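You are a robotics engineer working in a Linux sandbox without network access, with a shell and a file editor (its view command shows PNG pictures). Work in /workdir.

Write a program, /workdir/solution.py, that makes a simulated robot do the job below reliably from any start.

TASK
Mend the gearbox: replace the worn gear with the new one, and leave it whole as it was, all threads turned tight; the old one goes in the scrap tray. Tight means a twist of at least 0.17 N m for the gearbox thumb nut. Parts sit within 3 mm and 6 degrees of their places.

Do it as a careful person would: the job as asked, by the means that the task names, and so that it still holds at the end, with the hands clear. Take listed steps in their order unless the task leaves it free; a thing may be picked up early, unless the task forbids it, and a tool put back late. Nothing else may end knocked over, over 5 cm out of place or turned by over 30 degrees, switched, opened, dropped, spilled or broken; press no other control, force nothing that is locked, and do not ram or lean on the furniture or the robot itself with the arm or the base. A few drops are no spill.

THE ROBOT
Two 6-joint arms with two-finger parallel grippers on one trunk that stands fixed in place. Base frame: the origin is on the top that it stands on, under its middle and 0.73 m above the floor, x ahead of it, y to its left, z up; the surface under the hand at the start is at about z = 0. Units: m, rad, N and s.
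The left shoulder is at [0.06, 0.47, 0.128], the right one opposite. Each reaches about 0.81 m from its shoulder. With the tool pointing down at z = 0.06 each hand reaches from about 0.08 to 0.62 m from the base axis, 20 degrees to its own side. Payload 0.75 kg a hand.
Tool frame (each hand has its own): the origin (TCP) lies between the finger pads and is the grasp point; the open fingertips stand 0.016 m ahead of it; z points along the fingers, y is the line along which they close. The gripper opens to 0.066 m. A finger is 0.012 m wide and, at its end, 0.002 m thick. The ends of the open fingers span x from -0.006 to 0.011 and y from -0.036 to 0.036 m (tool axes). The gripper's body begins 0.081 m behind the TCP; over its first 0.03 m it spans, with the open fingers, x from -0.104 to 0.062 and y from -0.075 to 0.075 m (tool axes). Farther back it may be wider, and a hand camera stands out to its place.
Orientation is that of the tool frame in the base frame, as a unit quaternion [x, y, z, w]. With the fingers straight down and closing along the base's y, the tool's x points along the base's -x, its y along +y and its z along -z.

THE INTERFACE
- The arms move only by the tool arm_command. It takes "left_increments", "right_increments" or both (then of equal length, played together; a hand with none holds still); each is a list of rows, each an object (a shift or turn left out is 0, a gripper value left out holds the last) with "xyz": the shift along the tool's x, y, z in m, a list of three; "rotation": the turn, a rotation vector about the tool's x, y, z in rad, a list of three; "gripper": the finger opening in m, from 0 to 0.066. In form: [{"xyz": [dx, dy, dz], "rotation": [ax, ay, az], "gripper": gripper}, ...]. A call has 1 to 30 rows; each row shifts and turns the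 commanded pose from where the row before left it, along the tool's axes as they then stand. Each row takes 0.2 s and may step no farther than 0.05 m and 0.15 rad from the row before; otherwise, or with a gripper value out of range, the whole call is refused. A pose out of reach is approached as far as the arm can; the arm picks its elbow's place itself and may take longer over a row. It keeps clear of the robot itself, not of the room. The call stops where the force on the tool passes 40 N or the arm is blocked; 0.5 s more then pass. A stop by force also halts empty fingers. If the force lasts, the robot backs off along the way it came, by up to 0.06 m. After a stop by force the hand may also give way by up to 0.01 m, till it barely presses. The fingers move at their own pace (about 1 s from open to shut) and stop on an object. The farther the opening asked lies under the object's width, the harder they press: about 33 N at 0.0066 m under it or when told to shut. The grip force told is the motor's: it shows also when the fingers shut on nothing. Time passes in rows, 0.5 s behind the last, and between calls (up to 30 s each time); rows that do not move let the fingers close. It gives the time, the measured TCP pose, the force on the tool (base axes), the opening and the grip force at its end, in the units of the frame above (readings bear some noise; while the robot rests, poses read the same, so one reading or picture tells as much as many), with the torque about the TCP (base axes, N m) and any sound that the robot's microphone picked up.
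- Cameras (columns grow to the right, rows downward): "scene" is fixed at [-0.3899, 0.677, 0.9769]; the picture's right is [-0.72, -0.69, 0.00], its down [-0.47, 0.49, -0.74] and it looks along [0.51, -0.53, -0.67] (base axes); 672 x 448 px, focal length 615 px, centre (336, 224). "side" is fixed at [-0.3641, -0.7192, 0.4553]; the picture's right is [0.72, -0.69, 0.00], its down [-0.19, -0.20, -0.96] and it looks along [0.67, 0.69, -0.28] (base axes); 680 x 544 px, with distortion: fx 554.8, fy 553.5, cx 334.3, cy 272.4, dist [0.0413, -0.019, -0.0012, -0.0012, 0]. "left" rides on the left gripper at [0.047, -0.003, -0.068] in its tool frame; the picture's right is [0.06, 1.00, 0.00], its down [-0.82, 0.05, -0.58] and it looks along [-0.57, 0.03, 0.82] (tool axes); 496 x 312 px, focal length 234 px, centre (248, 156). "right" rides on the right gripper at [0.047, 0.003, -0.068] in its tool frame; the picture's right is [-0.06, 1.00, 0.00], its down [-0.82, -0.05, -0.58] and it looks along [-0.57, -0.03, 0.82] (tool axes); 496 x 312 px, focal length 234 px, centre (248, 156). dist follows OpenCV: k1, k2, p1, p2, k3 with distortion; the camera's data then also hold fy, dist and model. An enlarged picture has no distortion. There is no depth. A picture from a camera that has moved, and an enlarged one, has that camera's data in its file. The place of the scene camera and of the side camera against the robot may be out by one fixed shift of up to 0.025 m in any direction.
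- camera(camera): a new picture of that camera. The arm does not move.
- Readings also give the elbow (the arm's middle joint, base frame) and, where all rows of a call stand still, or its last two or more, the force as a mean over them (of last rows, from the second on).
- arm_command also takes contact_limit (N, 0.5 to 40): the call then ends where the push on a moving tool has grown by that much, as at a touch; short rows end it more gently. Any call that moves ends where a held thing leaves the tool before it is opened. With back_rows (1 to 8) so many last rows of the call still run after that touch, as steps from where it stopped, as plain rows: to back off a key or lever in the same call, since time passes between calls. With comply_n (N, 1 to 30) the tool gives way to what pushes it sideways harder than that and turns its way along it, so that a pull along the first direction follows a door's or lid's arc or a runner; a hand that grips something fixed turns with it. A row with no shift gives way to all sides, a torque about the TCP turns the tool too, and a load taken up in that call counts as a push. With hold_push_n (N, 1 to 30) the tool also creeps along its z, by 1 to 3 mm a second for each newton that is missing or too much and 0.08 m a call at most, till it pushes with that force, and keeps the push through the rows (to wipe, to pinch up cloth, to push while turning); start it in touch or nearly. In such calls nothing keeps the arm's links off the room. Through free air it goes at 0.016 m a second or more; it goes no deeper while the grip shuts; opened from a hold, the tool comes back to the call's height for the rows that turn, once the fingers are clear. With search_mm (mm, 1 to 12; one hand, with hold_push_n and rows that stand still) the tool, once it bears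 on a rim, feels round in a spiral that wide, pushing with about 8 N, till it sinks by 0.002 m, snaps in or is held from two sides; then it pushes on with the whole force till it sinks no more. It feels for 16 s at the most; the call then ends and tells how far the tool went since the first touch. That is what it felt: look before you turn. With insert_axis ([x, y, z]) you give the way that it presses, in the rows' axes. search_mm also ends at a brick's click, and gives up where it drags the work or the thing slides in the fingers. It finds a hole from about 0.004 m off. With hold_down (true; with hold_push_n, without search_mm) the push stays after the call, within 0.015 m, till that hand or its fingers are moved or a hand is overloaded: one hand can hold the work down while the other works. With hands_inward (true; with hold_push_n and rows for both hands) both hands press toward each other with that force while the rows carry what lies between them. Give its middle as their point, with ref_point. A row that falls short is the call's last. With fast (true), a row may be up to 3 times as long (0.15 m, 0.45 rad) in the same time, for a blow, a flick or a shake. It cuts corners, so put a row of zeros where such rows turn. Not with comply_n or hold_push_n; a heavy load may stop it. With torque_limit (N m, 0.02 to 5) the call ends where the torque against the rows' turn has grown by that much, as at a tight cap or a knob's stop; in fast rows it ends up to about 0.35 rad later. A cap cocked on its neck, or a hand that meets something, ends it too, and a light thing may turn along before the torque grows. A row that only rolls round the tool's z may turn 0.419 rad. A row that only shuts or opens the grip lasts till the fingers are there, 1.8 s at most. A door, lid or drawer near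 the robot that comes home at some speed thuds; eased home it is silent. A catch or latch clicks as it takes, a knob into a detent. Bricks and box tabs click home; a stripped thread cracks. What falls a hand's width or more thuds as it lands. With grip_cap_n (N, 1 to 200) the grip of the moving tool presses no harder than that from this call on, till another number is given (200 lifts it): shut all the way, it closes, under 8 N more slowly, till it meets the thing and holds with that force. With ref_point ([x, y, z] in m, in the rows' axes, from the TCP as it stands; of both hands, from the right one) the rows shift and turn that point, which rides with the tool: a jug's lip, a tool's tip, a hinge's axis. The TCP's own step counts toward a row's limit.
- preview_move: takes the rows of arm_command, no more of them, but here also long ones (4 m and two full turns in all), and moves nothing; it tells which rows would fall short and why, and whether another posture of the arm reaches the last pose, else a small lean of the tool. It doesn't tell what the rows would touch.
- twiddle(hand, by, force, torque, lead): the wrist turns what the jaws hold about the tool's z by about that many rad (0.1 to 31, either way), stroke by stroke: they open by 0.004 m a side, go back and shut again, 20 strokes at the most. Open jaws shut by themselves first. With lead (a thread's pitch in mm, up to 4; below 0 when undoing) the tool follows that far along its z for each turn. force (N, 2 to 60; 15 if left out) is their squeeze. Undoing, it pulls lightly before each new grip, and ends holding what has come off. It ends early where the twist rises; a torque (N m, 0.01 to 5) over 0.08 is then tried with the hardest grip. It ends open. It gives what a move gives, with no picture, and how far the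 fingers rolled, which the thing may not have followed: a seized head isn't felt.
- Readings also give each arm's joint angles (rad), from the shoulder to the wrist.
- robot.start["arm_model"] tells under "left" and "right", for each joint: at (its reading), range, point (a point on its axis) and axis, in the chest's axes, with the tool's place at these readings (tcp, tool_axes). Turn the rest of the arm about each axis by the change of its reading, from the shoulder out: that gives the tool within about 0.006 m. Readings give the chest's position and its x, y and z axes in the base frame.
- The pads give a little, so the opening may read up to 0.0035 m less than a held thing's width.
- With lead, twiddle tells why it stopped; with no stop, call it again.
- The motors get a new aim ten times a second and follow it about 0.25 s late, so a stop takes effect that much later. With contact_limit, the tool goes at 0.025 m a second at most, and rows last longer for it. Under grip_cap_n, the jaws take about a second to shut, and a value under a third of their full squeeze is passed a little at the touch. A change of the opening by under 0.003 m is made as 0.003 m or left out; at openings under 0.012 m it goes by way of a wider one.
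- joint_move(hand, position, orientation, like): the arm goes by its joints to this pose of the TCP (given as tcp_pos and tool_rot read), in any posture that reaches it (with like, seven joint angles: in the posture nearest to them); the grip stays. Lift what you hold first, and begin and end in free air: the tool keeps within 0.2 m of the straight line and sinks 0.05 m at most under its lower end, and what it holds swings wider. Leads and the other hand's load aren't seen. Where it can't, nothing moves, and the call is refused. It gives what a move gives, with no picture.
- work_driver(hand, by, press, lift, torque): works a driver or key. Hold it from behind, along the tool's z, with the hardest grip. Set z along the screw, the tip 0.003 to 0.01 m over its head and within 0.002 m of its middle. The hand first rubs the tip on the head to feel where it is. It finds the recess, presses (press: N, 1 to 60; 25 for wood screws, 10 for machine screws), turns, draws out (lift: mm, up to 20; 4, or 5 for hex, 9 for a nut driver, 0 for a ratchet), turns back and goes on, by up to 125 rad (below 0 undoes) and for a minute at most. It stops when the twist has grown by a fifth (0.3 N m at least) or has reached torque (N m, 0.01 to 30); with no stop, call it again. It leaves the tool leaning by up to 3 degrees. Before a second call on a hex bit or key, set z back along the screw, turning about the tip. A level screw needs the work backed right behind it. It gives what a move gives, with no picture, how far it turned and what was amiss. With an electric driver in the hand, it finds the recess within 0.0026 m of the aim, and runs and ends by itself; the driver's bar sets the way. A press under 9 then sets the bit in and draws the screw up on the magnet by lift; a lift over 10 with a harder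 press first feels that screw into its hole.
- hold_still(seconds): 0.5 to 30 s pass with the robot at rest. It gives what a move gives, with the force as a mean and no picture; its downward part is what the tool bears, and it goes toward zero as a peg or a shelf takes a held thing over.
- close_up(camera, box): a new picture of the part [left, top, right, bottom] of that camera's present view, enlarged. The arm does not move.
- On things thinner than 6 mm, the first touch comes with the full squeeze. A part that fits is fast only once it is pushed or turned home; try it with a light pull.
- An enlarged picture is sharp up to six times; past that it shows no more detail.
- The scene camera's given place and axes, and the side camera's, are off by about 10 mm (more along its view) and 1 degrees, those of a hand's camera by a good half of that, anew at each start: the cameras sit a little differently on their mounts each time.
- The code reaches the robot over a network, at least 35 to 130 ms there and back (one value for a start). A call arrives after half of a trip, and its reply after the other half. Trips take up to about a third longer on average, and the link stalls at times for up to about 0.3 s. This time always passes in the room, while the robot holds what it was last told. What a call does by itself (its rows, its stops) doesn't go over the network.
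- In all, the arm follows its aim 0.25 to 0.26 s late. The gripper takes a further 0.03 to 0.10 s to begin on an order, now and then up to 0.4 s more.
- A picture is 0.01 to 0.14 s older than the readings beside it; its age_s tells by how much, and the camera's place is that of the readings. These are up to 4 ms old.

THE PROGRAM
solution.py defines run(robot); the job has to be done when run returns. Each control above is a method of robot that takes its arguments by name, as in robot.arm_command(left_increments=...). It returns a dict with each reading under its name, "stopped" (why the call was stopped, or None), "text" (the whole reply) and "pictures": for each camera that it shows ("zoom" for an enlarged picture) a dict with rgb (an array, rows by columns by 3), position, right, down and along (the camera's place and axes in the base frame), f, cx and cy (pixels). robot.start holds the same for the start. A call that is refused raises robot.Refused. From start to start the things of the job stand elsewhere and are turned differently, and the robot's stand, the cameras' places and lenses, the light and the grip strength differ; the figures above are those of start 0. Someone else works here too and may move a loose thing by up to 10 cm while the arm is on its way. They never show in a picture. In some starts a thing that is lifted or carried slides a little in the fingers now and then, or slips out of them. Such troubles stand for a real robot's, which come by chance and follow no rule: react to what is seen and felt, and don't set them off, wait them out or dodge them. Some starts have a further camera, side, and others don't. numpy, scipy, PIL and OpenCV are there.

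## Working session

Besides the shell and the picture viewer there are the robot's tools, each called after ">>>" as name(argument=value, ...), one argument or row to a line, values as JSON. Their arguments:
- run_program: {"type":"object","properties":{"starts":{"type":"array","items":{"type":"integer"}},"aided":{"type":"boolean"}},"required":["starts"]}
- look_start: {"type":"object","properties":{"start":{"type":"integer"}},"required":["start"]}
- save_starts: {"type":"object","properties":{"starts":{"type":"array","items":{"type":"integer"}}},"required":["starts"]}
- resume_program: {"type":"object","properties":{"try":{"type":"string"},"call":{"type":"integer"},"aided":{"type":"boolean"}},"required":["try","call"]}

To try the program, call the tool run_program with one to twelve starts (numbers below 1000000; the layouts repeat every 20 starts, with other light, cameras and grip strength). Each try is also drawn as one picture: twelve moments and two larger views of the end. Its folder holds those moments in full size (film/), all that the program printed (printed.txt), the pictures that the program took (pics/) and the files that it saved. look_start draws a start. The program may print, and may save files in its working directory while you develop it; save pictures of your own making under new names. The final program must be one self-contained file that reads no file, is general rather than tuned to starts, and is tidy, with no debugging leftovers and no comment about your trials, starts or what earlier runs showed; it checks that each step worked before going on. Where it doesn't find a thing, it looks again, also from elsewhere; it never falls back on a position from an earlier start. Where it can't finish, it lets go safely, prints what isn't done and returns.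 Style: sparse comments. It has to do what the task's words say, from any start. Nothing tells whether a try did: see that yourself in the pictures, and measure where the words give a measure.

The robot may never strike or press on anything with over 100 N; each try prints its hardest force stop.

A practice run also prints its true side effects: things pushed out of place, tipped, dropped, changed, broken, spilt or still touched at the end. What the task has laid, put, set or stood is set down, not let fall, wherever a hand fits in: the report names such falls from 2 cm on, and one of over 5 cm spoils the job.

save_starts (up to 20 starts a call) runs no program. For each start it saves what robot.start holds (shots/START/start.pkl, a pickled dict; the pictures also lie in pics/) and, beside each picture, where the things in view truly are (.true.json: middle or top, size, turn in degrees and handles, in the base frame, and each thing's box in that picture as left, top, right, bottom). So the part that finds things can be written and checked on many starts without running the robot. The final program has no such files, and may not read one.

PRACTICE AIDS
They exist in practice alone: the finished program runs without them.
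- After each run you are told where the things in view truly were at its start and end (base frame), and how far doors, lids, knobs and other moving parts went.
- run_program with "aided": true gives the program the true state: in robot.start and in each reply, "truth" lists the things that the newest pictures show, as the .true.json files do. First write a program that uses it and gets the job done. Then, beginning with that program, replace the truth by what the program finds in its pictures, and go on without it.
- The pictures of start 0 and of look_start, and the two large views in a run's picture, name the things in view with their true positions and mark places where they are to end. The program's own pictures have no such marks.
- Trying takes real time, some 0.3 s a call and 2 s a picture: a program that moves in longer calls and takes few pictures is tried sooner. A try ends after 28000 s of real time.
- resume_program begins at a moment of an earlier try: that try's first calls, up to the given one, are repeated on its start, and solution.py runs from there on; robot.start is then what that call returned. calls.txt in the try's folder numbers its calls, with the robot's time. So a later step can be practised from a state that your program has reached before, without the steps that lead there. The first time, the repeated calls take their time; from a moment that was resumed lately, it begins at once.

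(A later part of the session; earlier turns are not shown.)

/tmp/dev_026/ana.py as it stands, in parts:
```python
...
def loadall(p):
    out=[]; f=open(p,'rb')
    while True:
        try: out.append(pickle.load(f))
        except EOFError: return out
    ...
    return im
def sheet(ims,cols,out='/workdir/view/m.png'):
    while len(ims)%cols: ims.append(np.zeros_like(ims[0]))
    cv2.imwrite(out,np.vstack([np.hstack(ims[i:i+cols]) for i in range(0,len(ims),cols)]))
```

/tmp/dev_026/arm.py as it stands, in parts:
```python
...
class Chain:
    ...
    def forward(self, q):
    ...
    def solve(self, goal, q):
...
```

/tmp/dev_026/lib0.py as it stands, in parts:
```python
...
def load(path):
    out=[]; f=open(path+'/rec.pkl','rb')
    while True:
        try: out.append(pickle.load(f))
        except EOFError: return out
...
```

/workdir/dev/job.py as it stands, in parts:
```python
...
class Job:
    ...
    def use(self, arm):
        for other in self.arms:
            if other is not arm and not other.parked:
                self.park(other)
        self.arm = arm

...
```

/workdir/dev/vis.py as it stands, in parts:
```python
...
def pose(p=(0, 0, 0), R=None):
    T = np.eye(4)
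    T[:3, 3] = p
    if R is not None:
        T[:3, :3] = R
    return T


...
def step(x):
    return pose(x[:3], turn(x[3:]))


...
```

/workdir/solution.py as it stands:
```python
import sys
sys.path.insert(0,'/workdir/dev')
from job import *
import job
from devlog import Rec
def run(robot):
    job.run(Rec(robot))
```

```bash
cd /workdir; nproc; cat > dev/jdata.py <<'E'
"""aims and readings of all recorded arm calls -> /tmp/jdata.pkl"""
import sys,glob; sys.path.insert(0,'/workdir/dev')
from ana import *
from multiprocessing import Pool
def one(p):
    rec=loadall(p); start=rec[0][2]; out={}
    for side in('left','right'):
        ch=Chain(start['arm_model'][side],pose(start['chest position'],np.array(start['chest axes']).T))
        def rd(r):
            T=pose(r[side+'_tcp_pos'],Rotation.from_quat(r[side+'_tool_rot']).as_matrix()); j=np.array(r[side+'_joint angles'])[JOINTS]*ch.sense
            return T,ch.solve(T,j),j
        C,q,j=rd(start); aim=q.copy(); L=[]
        for n,k,r,i in rec[1:]:
            if side+'_increments' not in k: continue
            A=[]
            for row in k[side+'_increments']:
                C=C@step(np.r_[row.get('xyz',[0,0,0]),row.get('rotation',[0,0,0])].astype(float)); aim=ch.solve(C,aim); A.append(aim)
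            T,q1,j=rd(r)
            L.append(dict(n=i,aims=np.array(A),q0=q,q=q1,j=j,T=T,stop=r['stopped'],clock=r['clock'],w=r[side+'_width'],ff=r[side+'_finger_force'],F=r[side+'_contact_force'],M=r[side+'_moment'],J=ch.forward(q1)[1]))
            q=q1
            if r['stopped']: C,aim=T,q1.copy()
        out[side]=L
    return p.split('/')[-2],out
if __name__=='__main__':
    P=sorted(sum((glob.glob('/workdir/runs/%s*/rec.pkl'%b) for b in sys.argv[1:]),[]))
    pickle.dump(dict(Pool(4).map(one,P)),open('/tmp/jdata.pkl','wb'))
E
time python3 dev/jdata.py 024 026 028; cat > /tmp/p.py <<'E'
import pickle,numpy as np,cv2
D=pickle.load(open('/tmp/jdata.pkl','rb'))
try:
    import matplotlib; matplotlib.use('Agg'); import matplotlib.pyplot as plt
except Exception as e: print(e); raise
fig,ax=plt.subplots(6,2,figsize=(17,12))
for c,(run,side) in enumerate([('028_start163','right'),('028_start167','left')]):
    L=D[run][side]
    for j in range(6):
        for i,x in enumerate(L):
            A=x['aims'][:,j]
            if x['stop']: ax[j,c].axvline(i,color='k',lw=.3); continue
            if len(A)<3: continue
            d=x['q'][j]-x['q0'][j]; e=A[-2]-A[-1]
            if abs(e)>5e-4 and abs(d)>1e-3: ax[j,c].plot(i,(A[-2]-x['q'][j])*1e3,'r.' if e>0 else 'b.',ms=4+4*(abs(d)>.03))
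            ax[j,c].plot(i,(A[-1]-x['q'][j])*1e3,'g+',ms=2)
        ax[j,c].grid(); ax[j,c].set_ylim(-40,40) if j in(1,2) else ax[j,c].set_ylim(-25,25)
plt.tight_layout(); plt.savefig('/workdir/view/m.png',dpi=80)
E
python3 /tmp/p.py
```

```text
2
No module named 'matplotlib'
real	1m0.939s
user	1m54.683s
sys	0m2.073s
Traceback (most recent call last):
  File "/tmp/p.py", line 4, in <module>
    import matplotlib; matplotlib.use('Agg'); import matplotlib.pyplot as plt
    ^^^^^^^^^^^^^^^^^
ModuleNotFoundError: No module named 'matplotlib'
```

```bash
cd /workdir; ls; wc -l dev/*.py; cat dev/build.py
```

```text
dev
pics
runs
shots
solution.py
start0
view
     9 dev/a1.py
    28 dev/ana.py
   338 dev/arm.py
   217 dev/arm_v1.py
    31 dev/build.py
    52 dev/cogfit.py
    50 dev/devlog.py
    28 dev/drops.py
    15 dev/dv.py
    23 dev/fcheck.py
    71 dev/fing.py
    22 dev/fric.py
    27 dev/fstat.py
    18 dev/ftest.py
    24 dev/ftest2.py
    69 dev/gb.py
    27 dev/harness.py
    23 dev/jd.py
    26 dev/jdata.py
   683 dev/job.py
    74 dev/job0.py
   108 dev/kit.py
    69 dev/lib0.py
    67 dev/mock.py
    14 dev/mos.py
    20 dev/moves.py
    24 dev/nutfit.py
    22 dev/nuttest.py
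    16 dev/off.py
    12 dev/shapes0.py
    11 dev/slips.py
    22 dev/summ.py
    16 dev/t2.py
    20 dev/t3.py
    11 dev/t4.py
    14 dev/t_find.py
     9 dev/tab.py
   440 dev/vis.py
  2750 total
"""python3 dev/build.py final|dev"""
import sys,re,ast
if sys.argv[1]=='dev':
    open('/workdir/solution.py','w').write("import sys\nsys.path.insert(0,'/workdir/dev')\nfrom job import *\nimport job\nfrom devlog import Rec\ndef run(robot):\n    job.run(Rec(robot))\n"); sys.exit()
HEAD='''"""Mends the gearbox: nuts, bridge and middle gear off, worn gear to the tray, new gear on, all back and tight.

Things are found by fitting models of their edges to the hand cameras' pictures. The gearbox itself serves as
the reference against which each arm's readings are corrected.
"""
import cv2
import numpy as np
from scipy.linalg import block_diag
from scipy.spatial.transform import Rotation
'''
TITLES={'vis':'Geometry and vision','kit':'The things of the job','arm':'The arms','job':'The job'}
out=HEAD
for m,title in TITLES.items():
    s=open(f'/workdir/dev/{m}.py').read().split('#<\n',1)[1]
    L=[l for l in s.split('\n') if not re.match(r'\s*(note|show|checkpoint)\(',l)]
    out+='\n\n# ---- '+title+'\n\n'+'\n'.join(L).strip('\n')+'\n'
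tree=ast.parse(out)
assert not re.search(r'\b(note|show|checkpoint|devlog|open)\(',out)
for f in ast.walk(tree):
    if isinstance(f,ast.FunctionDef):
        st={n.id for n in ast.walk(f) if isinstance(n,ast.Name) and isinstance(n.ctx,ast.Store)}|{a.arg for a in f.args.args}
        ld={n.id for n in ast.walk(f) if isinstance(n,ast.Name) and isinstance(n.ctx,ast.Load)}
        if st-ld-{'_','self'}: print('unused in',f.name,st-ld-{'_','self'})
names=[n.name for n in ast.walk(tree) if isinstance(n,(ast.FunctionDef,ast.ClassDef))]+[t.id for n in tree.body if isinstance(n,ast.Assign) for x in n.targets for t in ast.walk(x) if isinstance(t,ast.Name)]
print('never used:',[n for n in set(names) if len(re.findall(r'\b%s\b'%n,out))<2])
print('long lines:',[i+1 for i,l in enumerate(out.split('\n')) if len(l)>130], 'lines',out.count('\n'))
open(sys.argv[2] if len(sys.argv)>2 else '/workdir/solution.py','w').write(out)
```

```bash
cd /workdir; cat dev/job.py | head -420
```

```text
from kit import *
from arm import *
from devlog import note, show, checkpoint
#<
REACH = 0.548
CLEAR = 0.112
GAP = 0.015
WRIST = 2.9
TWIST = 0.17
TURNS = np.array([0, 30, -30, 60, -60, 90, -90, 120, -120]) * DEG
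NUDGES = np.array([(0, 0), (0, 0), (0, 1), (0, -1), (1, 0), (-1, 0)]) * 1.1 * MM


def room(things, points):
    """How far each set of points stays from the things."""
    return np.min([t.distance(points).min(-1) for t in things], 0)


def levelled(T, height):
    """A thing that seems to lean only a little lies flat."""
    if tilt(T) > 3.5 * DEG:
        return T
    return raised(pose(apply(T, UP * height), align(T[:3, 2], UP) @ T[:3, :3]), -height)


class Job:
    def __init__(self, robot):
        self.robot = robot
        self.arms = [Arm(robot, "left"), Arm(robot, "right")]
        self.survey, self.case_lost = Survey(self.arms), True
        self.nuts, self.bridge, self.middle, self.tray = [nut(STUD), nut(-STUD)], bridge(), middle_gear(), scrap_tray()
        self.worn, self.new = first_gear("worn gear", "brown"), first_gear("new gear", "white")
        self.new.mounted, self.new.lost, self.tray.lost = False, True, True
        self.parts = self.nuts + [self.bridge, self.middle, self.worn, self.new, self.tray]
        self.arm, self.held, self.hold = self.arms[0], None, None
        self.kept_free = {}

    # Where things are

    def where(self, part):
        if part is self.held:
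            return self.arm.here() @ self.hold
        return self.seat(part, part.height) if part.mounted else part.pose

    def seat(self, part, height=0.0):
        return raised(self.survey.case @ part.seat, height)

    def gearbox(self):
        back = np.eye(4) if self.survey.case is None else inv(self.survey.case)
        shape = CASE + [OUTPUT_GEAR]
        for part in self.parts:
            if part.mounted:
                shape.append(Placed(raised(part.seat, part.height), part.solids, part is self.bridge))
            elif not part.lost:
                shape.append(Placed(back @ self.where(part), part.solids, False))
        return shape

    def obstacles(self, *but):
        loose = [Placed(self.where(p), p.solids) for p in self.parts if p not in but and not p.lost]
        return POLE + [Placed(self.survey.case, BULK)] + loose

    def distance(self, arm, T):
        return apart(T[..., :3, 3], arm.shoulder)

    def arm_for(self, *places):
        """The arm that reaches all these places, else the one nearest to the first."""
        best = min(self.arms, key=lambda arm: max(self.distance(arm, T) for T in places))
        if all(self.distance(best, T) < REACH for T in places):
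            return best
        return min(self.arms, key=lambda arm: self.distance(arm, places[0]))

    def heading(self, arm):
        """Along the gearbox, away from the arm's shoulder."""
        along = self.survey.case[:3, 1] * np.sign(self.survey.case[:3, 1] @ (self.survey.case[:3, 3] - arm.shoulder))
        return np.arctan2(along[1], along[0])

    def hand_on(self, arm, part, T, turn_by=0.0):
        if part.round:
            return pose(apply(T, UP * part.grip), align(UP, T[:3, 2]) @ downward(self.heading(arm) + turn_by))
        along = T[:3, :3] @ self.survey.case[:3, :3].T @ downward(self.heading(arm))
        return pose(apply(T, UP * part.grip), along) @ pose((0.018, 0, 0))

    def ease(self, part, hand):
        """The room that the hand has at a part, or its slack in reach if that is less; enough counts as no more."""
        in_tray = not self.tray.lost and apart(hand[:3, 3], self.tray.pose[:3, 3]) < 0.035
        things = self.obstacles(part, self.tray) if in_tray else self.obstacles(part)
        slack = self.arm.slack(hand @ pose((0, 0, -0.045)))
        return min(room(things, apply(hand, hand_points(part.width + GAP))), slack, 6 * MM)

    def grasp(self, part):
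        """Straight from above, unless the hand has to turn for room or to lean for reach."""
        T = self.where(part)
        if part.mounted:
            return self.hand_on(self.arm, part, T)
        hands = [self.hand_on(self.arm, part, T, a) @ pose((0, 0, 0.0145)) @ pose(R=turn([0, lean * DEG, 0]))
                 @ pose((0, 0, -0.0145 - abs(lean) * 0.1 * MM)) for lean in (0, -12, 12, -24, 24) for a in TURNS]
        return max(hands, key=lambda hand: self.ease(part, hand))

    def carrying(self, T, heading=None):
        """The hand's pose that brings the held part to T."""
        if self.held.round:
            R = downward(self.heading(self.arm) if heading is None else heading) @ self.hold[:3, :3]
            T = pose(T[:3, 3], align(R[:, 2], T[:3, 2]) @ R)
        return T @ inv(self.hold)

    def free_spot(self, part, arms):
        """A place on the board, or else on the table beside it, with room for the part and these arms' fingers."""
        rim = strokes(level(part.rim, 0.008), level(np.roll(part.rim, -1, 0), 0.008), 0.01)[:, :3]
        grid = scatter(UP * BOARD, 0.33, 0.01)[:, :3, 3]
        foot = (grid[:, None] + rim)[..., :2]
        on_board = ((foot > BOARD_SPAN[0] + 0.005) & (foot < BOARD_SPAN[1] - 0.005)).all((1, 2))
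        beside = (foot < BOARD_SPAN[0] - 0.02).all(1).any(1) & (foot < BOARD_SPAN[1]).all((1, 2))
        grid[beside, 2] = 0
        grid = grid[on_board | beside]
        T = pose(R=self.survey.case[:3, :3])
        places = apply(self.survey.case, grid)
        things = self.obstacles(part) + [Placed(K, p.solids) for p, K in self.kept_free.items() if p is not part]
        spare = np.minimum(room(things, apply(T, rim) + places[:, None]) - 0.018, places[:, 0] - 0.11)
        for arm in arms:
            hand = self.hand_on(arm, part, T)
            away = apart(hand[:3, 3] + places, arm.shoulder)
            spare = np.minimum(spare, room(things, apply(hand, hand_points(part.width + GAP)) + places[:, None]) - 0.008)
            spare = np.minimum(spare, 3 * np.minimum(REACH - 0.008 - away, away - 0.25))
        if spare.max() < -0.004:
            raise Trouble("there is no room for the %s" % part.name)
        merit = np.clip(spare, 0, 0.012) + 10 * np.minimum(spare, 0) + 0.7 * grid[:, 2]
        return pose(places[np.argmax(merit - 0.03 * apart(places, self.where(part)[:3, 3]))], T[:3, :3])

    # Looking

    def look(self):
        """Sees the gearbox, which corrects its place and the hand's."""
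        arm = self.arm
        view = arm.picture()
        prior, cov = self.survey.expect(arm)
        fit = locate(view, self.gearbox(), prior, 2 * cov + spread(.5, .5, .5, .2, .2, .2), arm.cover())
        show(self, "look", view, fit, prior)
        if fit.share > 0.35 and fit.hits > 15:
            self.survey.learn(arm, fit.X, 4 * fit.cov)
        elif fit.count > 45 and not any(p.lost and p.fallen for p in self.parts):
            self.case_lost = True
            raise Trouble("the gearbox is not where it was")
        return view

    def cover(self, part):
        """Tells which points of the camera's frame the fingers, the gearbox or the other parts hide."""
        back, fingers = inv(self.arm.eye()), self.arm.cover()
        if part is self.held or part.mounted:
            return fingers
        things = [Placed(back @ self.survey.case, CASE, False)]
        things += [Placed(back @ self.where(p), p.solids, False) for p in self.parts if p not in (part, self.tray) and not p.lost]
        return lambda P: np.any([fingers(P)] + [t.hides(P, np.zeros(3), 0) for t in things], 0)

    def see(self, part, guess, cov, view=None, enough=0.22):
        """The part's pose near a guess, or None if it isn't there."""
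        arm = self.arm
        X = inv(arm.eye()) @ guess
        middle = apply(X, UP * part.top / 2)
        zoom = (1500 + 50 * part.teeth) * middle[2] / arm.lens.f if part.teeth else 1
        if zoom > 1.4:
            view = arm.close_up(middle, zoom)
        elif view is None:
            view = arm.picture()
        twists = (0,)
        if part.teeth:
            twists = np.arange(-1, 2) / 3 * 2 * np.pi / part.teeth
            cov = cov + spread(0, 0, 0, 0, 0, 150 / part.teeth)
        fit = locate(view, part.exact, X, cov, self.cover(part), part.rough, twists)
        colour = colouring(view, fit.X[None], part.colours[:1])[0] / part.colours[0][2]
        show(self, "see", view, fit, X, part, colour)
        facing = -fit.X[:3, 2] @ fit.X[:3, 3] / np.linalg.norm(fit.X[:3, 3])
        good = fit.share > enough and fit.hits > 10 and colour > 0.2 and facing > 0.35
        return arm.eye() @ fit.X if good else None

    def measure(self, view=None):
        """Sees how the held part sits in the fingers."""
        if self.arm.width < self.held.width / 2:
            raise Trouble("the %s left the fingers" % self.held.name)
        pads = pose((0, 0, 0.008))
        for cov in (spread(1.5, .4, 1.5, .7, 3, .7), spread(4, .5, 4, 1.5, 10, 3)):
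            T = self.see(self.held, self.where(self.held), moved(cov, inv(pads) @ self.hold), view)
            if T is not None:
                self.hold = inv(self.arm.here()) @ T
                return
        note("UNMEASURED", self.held.name)

    def lookouts(self, hints):
        """Leads a hand from one point of view to the next: over the hints first, then over the whole work top."""
        top = [np.array([x, y, 0]) for x in (0.2, 0.38) for y in (-0.36, -0.18, 0, 0.18, 0.36)]
        top.sort(key=lambda p: apart(p, hints[0] if hints else (0.3, 0)))
        for turn_by in (0, 1.1, -1.1):
            for target in hints + top:
                arm = self.arm if self.held else min(self.arms, key=lambda a: apart(target, a.shoulder))
                outward = (target - arm.shoulder)[:2]
                heading = np.arctan2(outward[1], outward[0]) + turn_by
                place = outward - 0.11 * np.array([np.cos(heading), np.sin(heading)])
                place *= np.clip(np.linalg.norm(place), 0.22, 0.52) / np.linalg.norm(place)
                place = np.clip(place + arm.shoulder[:2], (0.17, -0.45), (0.45, 0.45))
                self.use(arm)
                self.travel(arm.within_reach(pose(np.r_[place, 0.18], downward(heading))), None if self.held else 0.066)
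                if arm.sureness < 0.8 and not self.held:
                    arm.see_fingers()
                yield arm.picture() if self.case_lost else self.look()

    def overview(self):
        return View(self.robot.camera(camera="scene")["pictures"]["scene"])

    def find_gearbox(self):
        scene = self.overview()
        T, share = spot_gearbox(scene, scene.told, self.gearbox())
        note("scene gearbox", None if T is None else T[:2, 3], share)
        for view in self.lookouts([T[:3, 3]] if share > 0.3 else []):
            T, share = spot_gearbox(view, self.arm.eye(), self.gearbox(), self.arm.cover())
            note("hand gearbox", None if T is None else T[:2, 3], share)
            if share > 0.4:
                self.survey.restart(T)
                self.case_lost = False
                self.look()
                return
        raise LookupError("the gearbox is nowhere to be seen")

    def doubt_of(self, part, T, eye, lean):
        """The covariance of a pose that was guessed from one picture."""
        ray = np.r_[apply(inv(T), eye[:3, 3]), 0, 0, 0] * 0.03
        cov = spread(2, 2, 2, lean, lean, 0.1) if part.round else spread(6, 6, 2, lean / 3, lean / 3, 6)
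        return moved(cov, pose(-UP * part.top / 2)) + np.outer(ray, ray)

    def candidates(self, part, view, eye, cover=None):
        """Likely poses of a part: level ones on the bench, and for a fallen part any on the gearbox too."""
        pitch, yaws = (2.5 * MM, (0,)) if part.round else (7 * MM, np.arange(-90, 90, 9) * DEG)
        places = scatter(np.array([0.03, 0, BOARD]), 0.4, pitch, yaws)
        beside = CASE[0].distance(places[:, :3, 3])
        above = [pose(UP * (z - BOARD)) @ places[beside < 0.012] for z in (CASE_TOP, 0.056, 0.07, 0.083) if part.fallen]
        places = self.survey.case @ np.vstack([places[(places[:, 0, 3] < 0.19) & (beside > 0.008)]] + above)
        at = places[:, :3, 3]
        nearest = np.minimum(*(apart(at, arm.shoulder) for arm in self.arms))
        places = places[(at[:, 0] > 0.04) & (nearest > 0.13) & (nearest < 0.62) & (apart(at, eye[:3, 3]) < 1.3 * eye[2, 3])]
        for twin in self.parts:
            if twin is not part and twin.name == part.name and not twin.lost:
                ray = self.where(twin)[:3, 3] - eye[:3, 3]
                aside = np.linalg.norm(np.cross(places[:, :3, 3] - eye[:3, 3], ray), axis=1) / np.linalg.norm(ray)
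                places = places[aside > 0.017]
        looks = part.colours, part.solids, 0.7 if part.round else 2
        found = sweep(view, eye, places, *looks, cover, 3)
        note("candidates", part.name, [(np.round(T[:3, 3], 3).tolist(), round(float(s), 2)) for T, s in found])
        found = [T for T, score in found if score > max(0.75, 0.8 * found[0][1])]
        if part.fallen and cover is not None:
            found += [polish(view, eye, T, self.doubt_of(part, T, eye, 15), *looks) for T in found]
        return found

    def fell_back(self, part):
        """Sees whether a part that slipped out now sits on its shaft or stud."""
        self.use(self.arm_for(self.seat(part)))
        self.travel(raised(self.hand_on(self.arm, part, self.seat(part)), part.rise + 0.035), part.width + GAP)
        view = self.look()
        for height in np.arange(0, part.rise + 0.003, 0.005):
            T = self.see(part, self.seat(part, height), spread(.7, .7, 2.5, 2, 2, .5), view, 0.4)
            if T is not None and apart(T[:3, 3], self.seat(part)[:3, 3]) < 3 * MM and tilt(T) < 5 * DEG:
                part.mounted, part.lost, part.fallen = True, False, False
                part.height = max(gap(self.seat(part), T)[2], 0.0)
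                return True
        return False

    def hunt(self, part):
        """Finds a part that isn't where it was, or hasn't been seen yet."""
        if part.fallen and self.fell_back(part):
            return
        scene = self.overview()
        hints = self.candidates(part, scene, scene.told)
        if part.pose is not None:
            hints = [T for T in hints if apart(T[:3, 3], part.pose[:3, 3]) < 0.15][:1] + [part.pose] + hints
        for view in self.lookouts([T[:3, 3] for T in hints]):
            eye = self.arm.eye()
            for T in self.candidates(part, view, eye, self.arm.cover()):
                T = self.see(part, T, self.doubt_of(part, T, eye, 10), view, 0.4)
                if T is not None and apply(T, UP * part.top / 2)[2] > -0.005:
                    part.pose, part.lost = levelled(T, part.top), False
                    return
        raise LookupError("the %s is nowhere to be seen" % part.name)

    def observe(self, part, doubt):
        """Sees a part again where it should be."""
        if part.mounted:
            self.look()
            return
        lean = 5 if part.fallen else 1.5
        T = self.see(part, part.pose, spread(doubt, doubt, doubt, lean, lean, 0.1 if part.round else 2), enough=0.3)
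        if T is None:
            part.lost = True
            raise Trouble("the %s is not where it was" % part.name)
        part.pose = levelled(T, part.top)

    # Moving

    def travel(self, goal, width=None):
        """Goes to a pose, over the top of everything."""
        arm, here = self.arm, self.arm.here()
        height = CLEAR + (0.015 if self.held is None else max(0.015, self.hold[2, 3]))
        height += 0.025 * any(p.fallen for p in self.parts)
        way = [goal]
        if apart(here[:3, 3], goal[:3, 3]) > 0.012:
            way = [arm.within_reach(raised(T, height - T[2, 3])) for T in (here, goal) if T[2, 3] < height - 0.003] + way
        roll = arm.joints_for(goal, np.r_[arm.q[:5], 0])[5]
        if abs(roll - arm.aim[5]) > 1.5:
            if here[2, 3] < height - 0.003 and len(way) > 1:
                arm.move(way.pop(0))
            arm.roll_to(roll)
        arm.move(*way, width=width)

    def park(self, arm):
        self.arm, side = arm, np.sign(arm.shoulder[1])
        self.travel(pose(arm.shoulder * [1, 1, 0] + [0.29, -0.07 * side, 0.22], downward(-0.8 * side)))
        arm.parked = True

    def use(self, arm):
        for other in self.arms:
            if other is not arm and not other.parked:
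                self.park(other)
        self.arm = arm

    def fetch(self, part):
        arm = self.arm
        self.travel(self.grasp(part) @ pose((0, 0, -0.045)), part.width + GAP)
        self.observe(part, 4)
        hand = inv(self.where(part)) @ self.grasp(part)
        above = self.where(part) @ hand @ pose((0, 0, -0.024))
        if np.linalg.norm(miss(arm.here(), above)[:2]) > 0.005:
            arm.move(above, pace=0.015)
        arm.move(self.where(part) @ hand @ pose((0, 0, -0.006)), pace=0.012)
        before = self.where(part)
        self.observe(part, 1.5)
        goal = shifted(before @ hand, miss(before, self.where(part))[:3]) if part.round else self.where(part) @ hand
        arm.settle(goal, (0, 0, 0.008), side=0.7 * MM, height=1.1 * MM, lean=1.2 * DEG)
        arm.grip(0)
        note("GRIP", part.name, arm.clock, arm.width, np.round(gap(goal, arm.here()) * 1e3, 1))
        if abs(arm.width - part.width + 0.001) > 0.004:
            part.lost = not part.mounted
            raise Trouble("the fingers missed the %s" % part.name)
        self.take_up(part)

    def take_up(self, part):
        arm, rise = self.arm, part.rise + 0.006 - part.height if part.mounted else 0.012
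        self.hold, self.held = inv(arm.here()) @ self.where(part), part
        self.hold[1, 3] = 0
        part.mounted, part.fallen, part.height = False, False, 0.0
        arm.move(raised(arm.here(), rise), pace=0.008, free=False)
        self.survey.stir(0.5 * MM, 0.3 * DEG)

    def let_go(self):
        part, self.held.pose = self.held, self.where(self.held)
        self.arm.grip(part.width + GAP)
        self.held = None

    def lay(self, T):
        """Sets the held part down at T and sees that it lies there."""
        arm, part = self.arm, self.held
        heading = max(self.heading(arm) + TURNS, key=lambda a: self.ease(part, self.carrying(T, a)))
        self.travel(self.carrying(raised(T, 0.02), heading))
        self.measure()
        arm.move(self.carrying(raised(T, -0.003), heading), pace=0.008, free=False)
        self.measure()
        short = apply(self.where(part), level(part.rim, 0))[:, 2].max() - T[2, 3]
        note("LAY", part.name, arm.clock, np.round(T[:3, 3], 3), "short", round(short * 1e3, 1), arm.force)
        if short > 0.006:
            self.kept_free[Part("something", part.solids, [])] = T
            raise Trouble("something is in the way of the %s" % part.name)
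        self.let_go()
        self.kept_free.pop(part, None)
        arm.move(raised(arm.here(), 0.035), pace=0.02)
        self.observe(part, 2)

    def pick_up_for(self, part, goal):
        """Gets the part into a hand that reaches the goal, by way of the board if need be."""
        for _ in range(4):
            if self.held is None:
                if part.lost:
                    self.hunt(part)
                self.use(self.arm_for(self.where(part), goal))
                self.fetch(part)
            if self.distance(self.arm, goal) < REACH or self.arm is self.arm_for(goal):
                return
            self.lay(self.free_spot(part, self.arms))
        raise Trouble("no hand reaches the place of the %s" % part.name)

    # Fitting

    def line_up(self, nudge=(0, 0), wrist=None):
        """Holds the part right over its shaft or stud; returns the hand's pose as a function of the part's height."""
        arm, part, heading = self.arm, self.held, None

        def at(height):
            return self.carrying(self.seat(part, height) @ pose((*nudge, 0)), heading)

        self.travel(at(part.rise + 0.02))
        self.measure(self.look())
        slid = miss(inv(self.hand_on(arm, part, self.seat(part))) @ self.seat(part), self.hold)
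        lean = np.arccos(np.clip(-self.hold[2, 2], -1, 1))
        note("HOLD", part.name, np.round(slid[:3] * 1e3, 1), round(lean / DEG, 1))
        if np.linalg.norm(slid[:2]) > (4 if wrist is None else 1.6) * MM or abs(slid[2]) > 4 * MM or lean > 8 * DEG:
            self.lay(self.free_spot(part, [arm]))
            raise Trouble("the %s slid in the fingers" % part.name)
        if wrist is not None:
            arm.roll_to(wrist)
            heading = arm.heading()
        arm.move(at(part.rise + 0.005), pace=0.008)
        for _ in range(2):
            self.measure(self.look())
            off = miss(self.where(part), at(part.rise + 0.005) @ self.hold)
            arm.settle(at(part.rise + 0.005), self.hold[:3, 3], height=2 * MM, lean=(0.8 if part.round else 0.3) * DEG)
            if np.linalg.norm(off[:2]) < 2.5 * MM:
                break
        return at

    def height_of(self, part):
        return self.where(part)[2, 3] - self.seat(part)[2, 3]

    def fit(self, part):
        """Slides a gear or the bridge down to its seat."""
        for nudge in NUDGES:
            self.pick_up_for(part, self.seat(part))
```

```bash
cd /workdir; sed -n 420,700p dev/job.py
```

```text
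            self.pick_up_for(part, self.seat(part))
            arm, at = self.arm, self.line_up(nudge)
            arm.move(at(part.rise - 0.007), pace=0.003, free=False)
            note("ENTER", part.name, round(self.height_of(part) * 1e3, 1), arm.force)
            if self.height_of(part) < part.rise - 0.003:
                arm.move(at(-0.0025), pace=0.006, free=False)
                self.survey.stir(0.7 * MM, 0.4 * DEG)
                self.measure(self.look())
                off = gap(self.seat(part), self.where(part))
                note("SEAT", part.name, np.round(off[:3] * 1e3, 1), round(tilt(self.where(part)) / DEG, 1), arm.force)
                if np.linalg.norm(off[:2]) < 2.5 * MM and off[2] < 2 * MM and tilt(self.where(part)) < 2.5 * DEG:
                    self.let_go()
                    part.mounted = True
                    arm.move(raised(arm.here(), 0.03), pace=0.015)
                    return
            arm.move(raised(arm.here(), part.rise + 0.012 - self.height_of(part)), pace=0.008, free=False)
            self.survey.stir(1 * MM, 0.5 * DEG)
        raise Trouble("the %s does not go on" % part.name)

    # The thumb nuts

    def nut_height(self, nut, guess, doubt=1.5):
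        T = self.see(nut, self.seat(nut, guess), spread(.4, .4, doubt, .3, .3, .1), self.look())
        return None if T is None else T[2, 3] - self.seat(nut)[2, 3]

    def embrace(self, nut, wrist, check):
        """Brings the open fingers round a nut on its stud, with the wrist wound up."""
        arm, opening = self.arm, nut.width + 0.01

        def over(by):
            return pose(apply(self.where(nut), UP * (nut.grip + by)), downward(arm.heading()))

        if np.linalg.norm(miss(arm.here(), over(0))[:3]) < 0.008:
            arm.roll_to(wrist, opening)
        else:
            self.travel(raised(self.grasp(nut), 0.026), opening)
            self.look()
            for angle in (wrist,) if arm.rolled else (-0.4 * wrist, wrist):
                arm.roll_to(angle)
                self.look()
            arm.rolled = check = True
            arm.settle(over(0.024), side=1.2 * MM, height=3 * MM, lean=1 * DEG)
            arm.move(over(0), pace=0.008)
        if check:
            seen = self.nut_height(nut, nut.height)
            note("NUT", round(nut.height * 1e3, 2), "seen", seen and round(seen * 1e3, 2))
            if seen is None:
                raise Trouble("the thumb nut can't be seen")
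            if abs(seen - nut.height) > 1.5 * MM:
                nut.height = float(np.clip(seen, 0, THREAD))
        arm.settle(over(0), (0, 0, 0.008), side=0.6 * MM, height=1.8 * MM, lean=0.7 * DEG)

    def stroke(self, nut, wrist, **options):
        arm, before = self.arm, self.arm.q[5]
        whole = arm.roll_to(wrist, 0, **options)
        self.survey.stir(0.7 * MM, 0.3 * DEG)
        note("STROKE", arm.clock, whole, arm.width, round(arm.q[5], 3), arm.reply[arm.side + "_moment"])
        if abs(arm.width - nut.width + 0.001) > 0.004:
            raise Trouble("the fingers lost the thumb nut")
        nut.height = float(np.clip(nut.height + (arm.q[5] - before) / (2 * np.pi) * PITCH, 0, THREAD + 0.5 * MM))
        return whole

    def comes_off(self, nut):
        """Pulls lightly, and sees whether the nut comes along."""
        arm, before = self.arm, self.arm.here()
        arm.move(raised(before, 0.004), free=False)
        lifted = arm.here()[2, 3] - before[2, 3]
        seen = self.nut_height(nut, min(nut.height, THREAD) + lifted / 2, 2.5)
        note("PULL", round(lifted * 1e3, 1), "height", round(nut.height * 1e3, 2), "seen", seen and round(seen * 1e3, 2), arm.force)
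        if seen is not None and seen > THREAD + 1.5 * MM:
            nut.height = seen
            return True
        arm.move(before, free=False)
        return False

    def unscrew(self, nut):
        self.use(self.arm_for(self.where(nut)))
        for count in range(12):
            self.embrace(nut, -WRIST, count % 2 == 0)
            self.stroke(nut, WRIST)
            if nut.height > THREAD - 0.3 * MM and self.comes_off(nut):
                self.take_up(nut)
                return
        raise Trouble("the thumb nut does not come off")

    def start_thread(self, nut):
        for nudge in NUDGES:
            self.pick_up_for(nut, self.seat(nut))
            arm, at = self.arm, self.line_up(nudge, WRIST)
            arm.move(at(THREAD - 0.003), pace=0.004, free=False)
            note("ENTER", nut.name, round(self.height_of(nut) * 1e3, 1), arm.force)
            nut.mounted, nut.height, self.held = True, THREAD, None
            self.stroke(nut, -WRIST)
            if not self.comes_off(nut):
                return
            self.take_up(nut)
        raise Trouble("the thumb nut does not take")

    def inch(self):
        """Turns the wrist clockwise by a small step and tells the twist that it takes."""
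        arm = self.arm
        arm.play(arm.roll_rows(-0.05) + [{}])
        note("TIGHT", round(arm.q[5], 3), arm.reply[arm.side + "_moment"][2], arm.width)
        return arm.reply[arm.side + "_moment"][2]

    def tighten(self, nut):
        """Turns on until the twist, less the wrist's own friction, is well over what is asked."""
        self.embrace(nut, 1.2, False)
        friction = np.mean([self.inch() for _ in range(5)][1:])
        self.arm.grip(0)
        width, twists = self.arm.width, []
        for _ in range(32):
            twists.append(self.inch() - friction)
            twist = np.mean(twists[-3:])
            slipping = self.arm.width < width - 0.8 * MM or (len(twists) > 7 and twist < np.mean(twists[-8:-5]) + 0.02)
            if len(twists) > 2 and twist > TWIST * (1.2 if slipping else 1.5):
                note("TIGHTENED", "friction %.2f twist %.2f" % (friction, twist), len(twists), slipping, self.arm.reply[self.arm.side + "_finger_force"])
                return True
            if self.arm.width < width - 1.2 * MM:
                break
        return False

    def screw_on(self, nut):
        if nut.lost:
            self.hunt(nut)
        if nut.mounted:
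            self.use(self.arm_for(self.where(nut)))
        else:
            self.start_thread(nut)
        for count in range(12):
            self.embrace(nut, WRIST, count % 2 == 0)
            near = nut.height < 1.5 * MM
            whole = self.stroke(nut, -WRIST, pace=0.2 if near else 0.41, torque_limit=0.06 if near else 0.12)
            if count in (2, 6) and nut.height > THREAD - 1.8 * MM and self.comes_off(nut):
                self.take_up(nut)
                break
            if not whole and nut.height < 1.5 * MM and self.tighten(nut):
                self.survey.stir(1 * MM, 2 * DEG)
                self.arm.grip(nut.width + 0.01)
                nut.height = 0.0
                seen = self.nut_height(nut, 0)
                note("NUT home", seen)
                if seen is not None and seen < 1.5 * MM:
                    self.arm.move(raised(self.arm.here(), 0.03), pace=0.015)
                    return
        raise Trouble("the thumb nut does not get tight")

    # The job

    def survey_bench(self):
        for part in (self.tray, self.new):
            if part.lost:
                self.hunt(part)
        for part, goal in ((self.new, self.seat(self.new)), (self.worn, self.tray.pose)):
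            if self.distance(self.arm_for(self.where(part), goal), goal) > REACH - 0.005:
                self.kept_free[part] = self.free_spot(part, self.arms)
                break
        for part in (self.bridge, self.middle):
            self.kept_free[part] = self.free_spot(part, [self.arm_for(self.seat(part))])

    def set_aside(self, part):
        if part.lost:
            self.hunt(part)
        if part.mounted and part in self.nuts:
            self.unscrew(part)
        elif part.mounted or part.fallen:
            self.pick_up_for(part, self.where(part))
        if self.held is part:
            self.lay(self.free_spot(part, [self.arm]))

    def tray_floor(self):
        return pose(self.tray.pose[:3, 3] * [1, 1, 0] + UP * (BOARD + 0.004))

    def scrap(self, part):
        for _ in range(3):
            if self.tray.lost:
                self.hunt(self.tray)
            self.pick_up_for(part, self.tray.pose)
            self.travel(self.carrying(raised(self.tray_floor(), 0.11)))
            self.measure(self.look())
            self.observe(self.tray, 5)
            self.lay(self.tray_floor())
            self.arm.move(raised(self.arm.here(), 0.06), width=0.066)
            self.observe(self.tray, 5)
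            off = gap(self.tray.pose, part.pose)
            note("SCRAP", np.round(off[:3] * 1e3, 1))
            if abs(off[0]) < 0.031 and abs(off[1]) < 0.019 and tilt(part.pose) < 10 * DEG:
                return
        raise Trouble("the %s is not in the tray" % part.name)

    def recover(self):
        """Gets the hand back to where a step can begin again."""
        arm, part = self.arm, self.held
        if part is not None:
            arm.grip(0)
            if arm.width < part.width / 2:
                part.pose, part.lost, part.fallen, self.held = self.where(part), True, True, None
        if self.held is None:
            arm.grip(min(max(arm.width, 0.02) + GAP, 0.066))
        rise = CLEAR + 0.03 - arm.here()[2, 3]
        if rise > 0:
            arm.move(arm.within_reach(raised(arm.here(), rise)), pace=0.012, free=False)

    def steps(self):
        yield "find the tray and the new gear", self.survey_bench, ()
        for part in self.nuts + [self.bridge, self.middle]:
            yield "take off the " + part.name, self.set_aside, (part,)
        yield "lay the worn gear in the scrap tray", self.scrap, (self.worn,)
        for part in (self.new, self.middle, self.bridge):
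            yield "fit the " + part.name, self.fit, (part,)
        for part in self.nuts:
            yield "screw the thumb nut on tight", self.screw_on, (part,)

    def attempt(self, action, arguments):
        for count in range(7):
            try:
                if count:
                    self.recover()
                for arm in self.arms:
                    if not arm.sureness:
                        arm.see_fingers()
                if self.case_lost:
                    self.find_gearbox()
                return action(*arguments)
            except Trouble as trouble:
                print("Trying again:", trouble)
                note("TROUBLE", self.arm.clock, trouble)
        raise LookupError("it went wrong too often")

    def withdraw(self):
        """Sets down what is held and takes both hands away."""
        for _ in range(3):
            try:
                if self.held is not None:
                    self.recover()
                if self.held is not None:
                    self.lay(self.free_spot(self.held, [self.arm]))
                if self.arm.width < 0.03:
                    self.arm.grip(0.04)
                for arm in sorted(self.arms, key=lambda a: a is not self.arm):
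                    if not arm.parked:
                        self.park(arm)
                return
            except Trouble:
                pass

    def work(self):
        steps = list(self.steps())
        for done, (name, action, arguments) in enumerate(steps):
            checkpoint(self, done, name)
            try:
                self.attempt(action, arguments)
            except Exception as reason:
                note("CRASH", __import__("traceback").format_exc())
                print("Giving up at '%s': %s." % (name, reason))
                print("Not done: %s." % "; ".join(each[0] for each in steps[done:]))
                return
        print("The gearbox is mended.")


def run(robot):
    job = Job(robot)
    job.work()
    job.withdraw()
```

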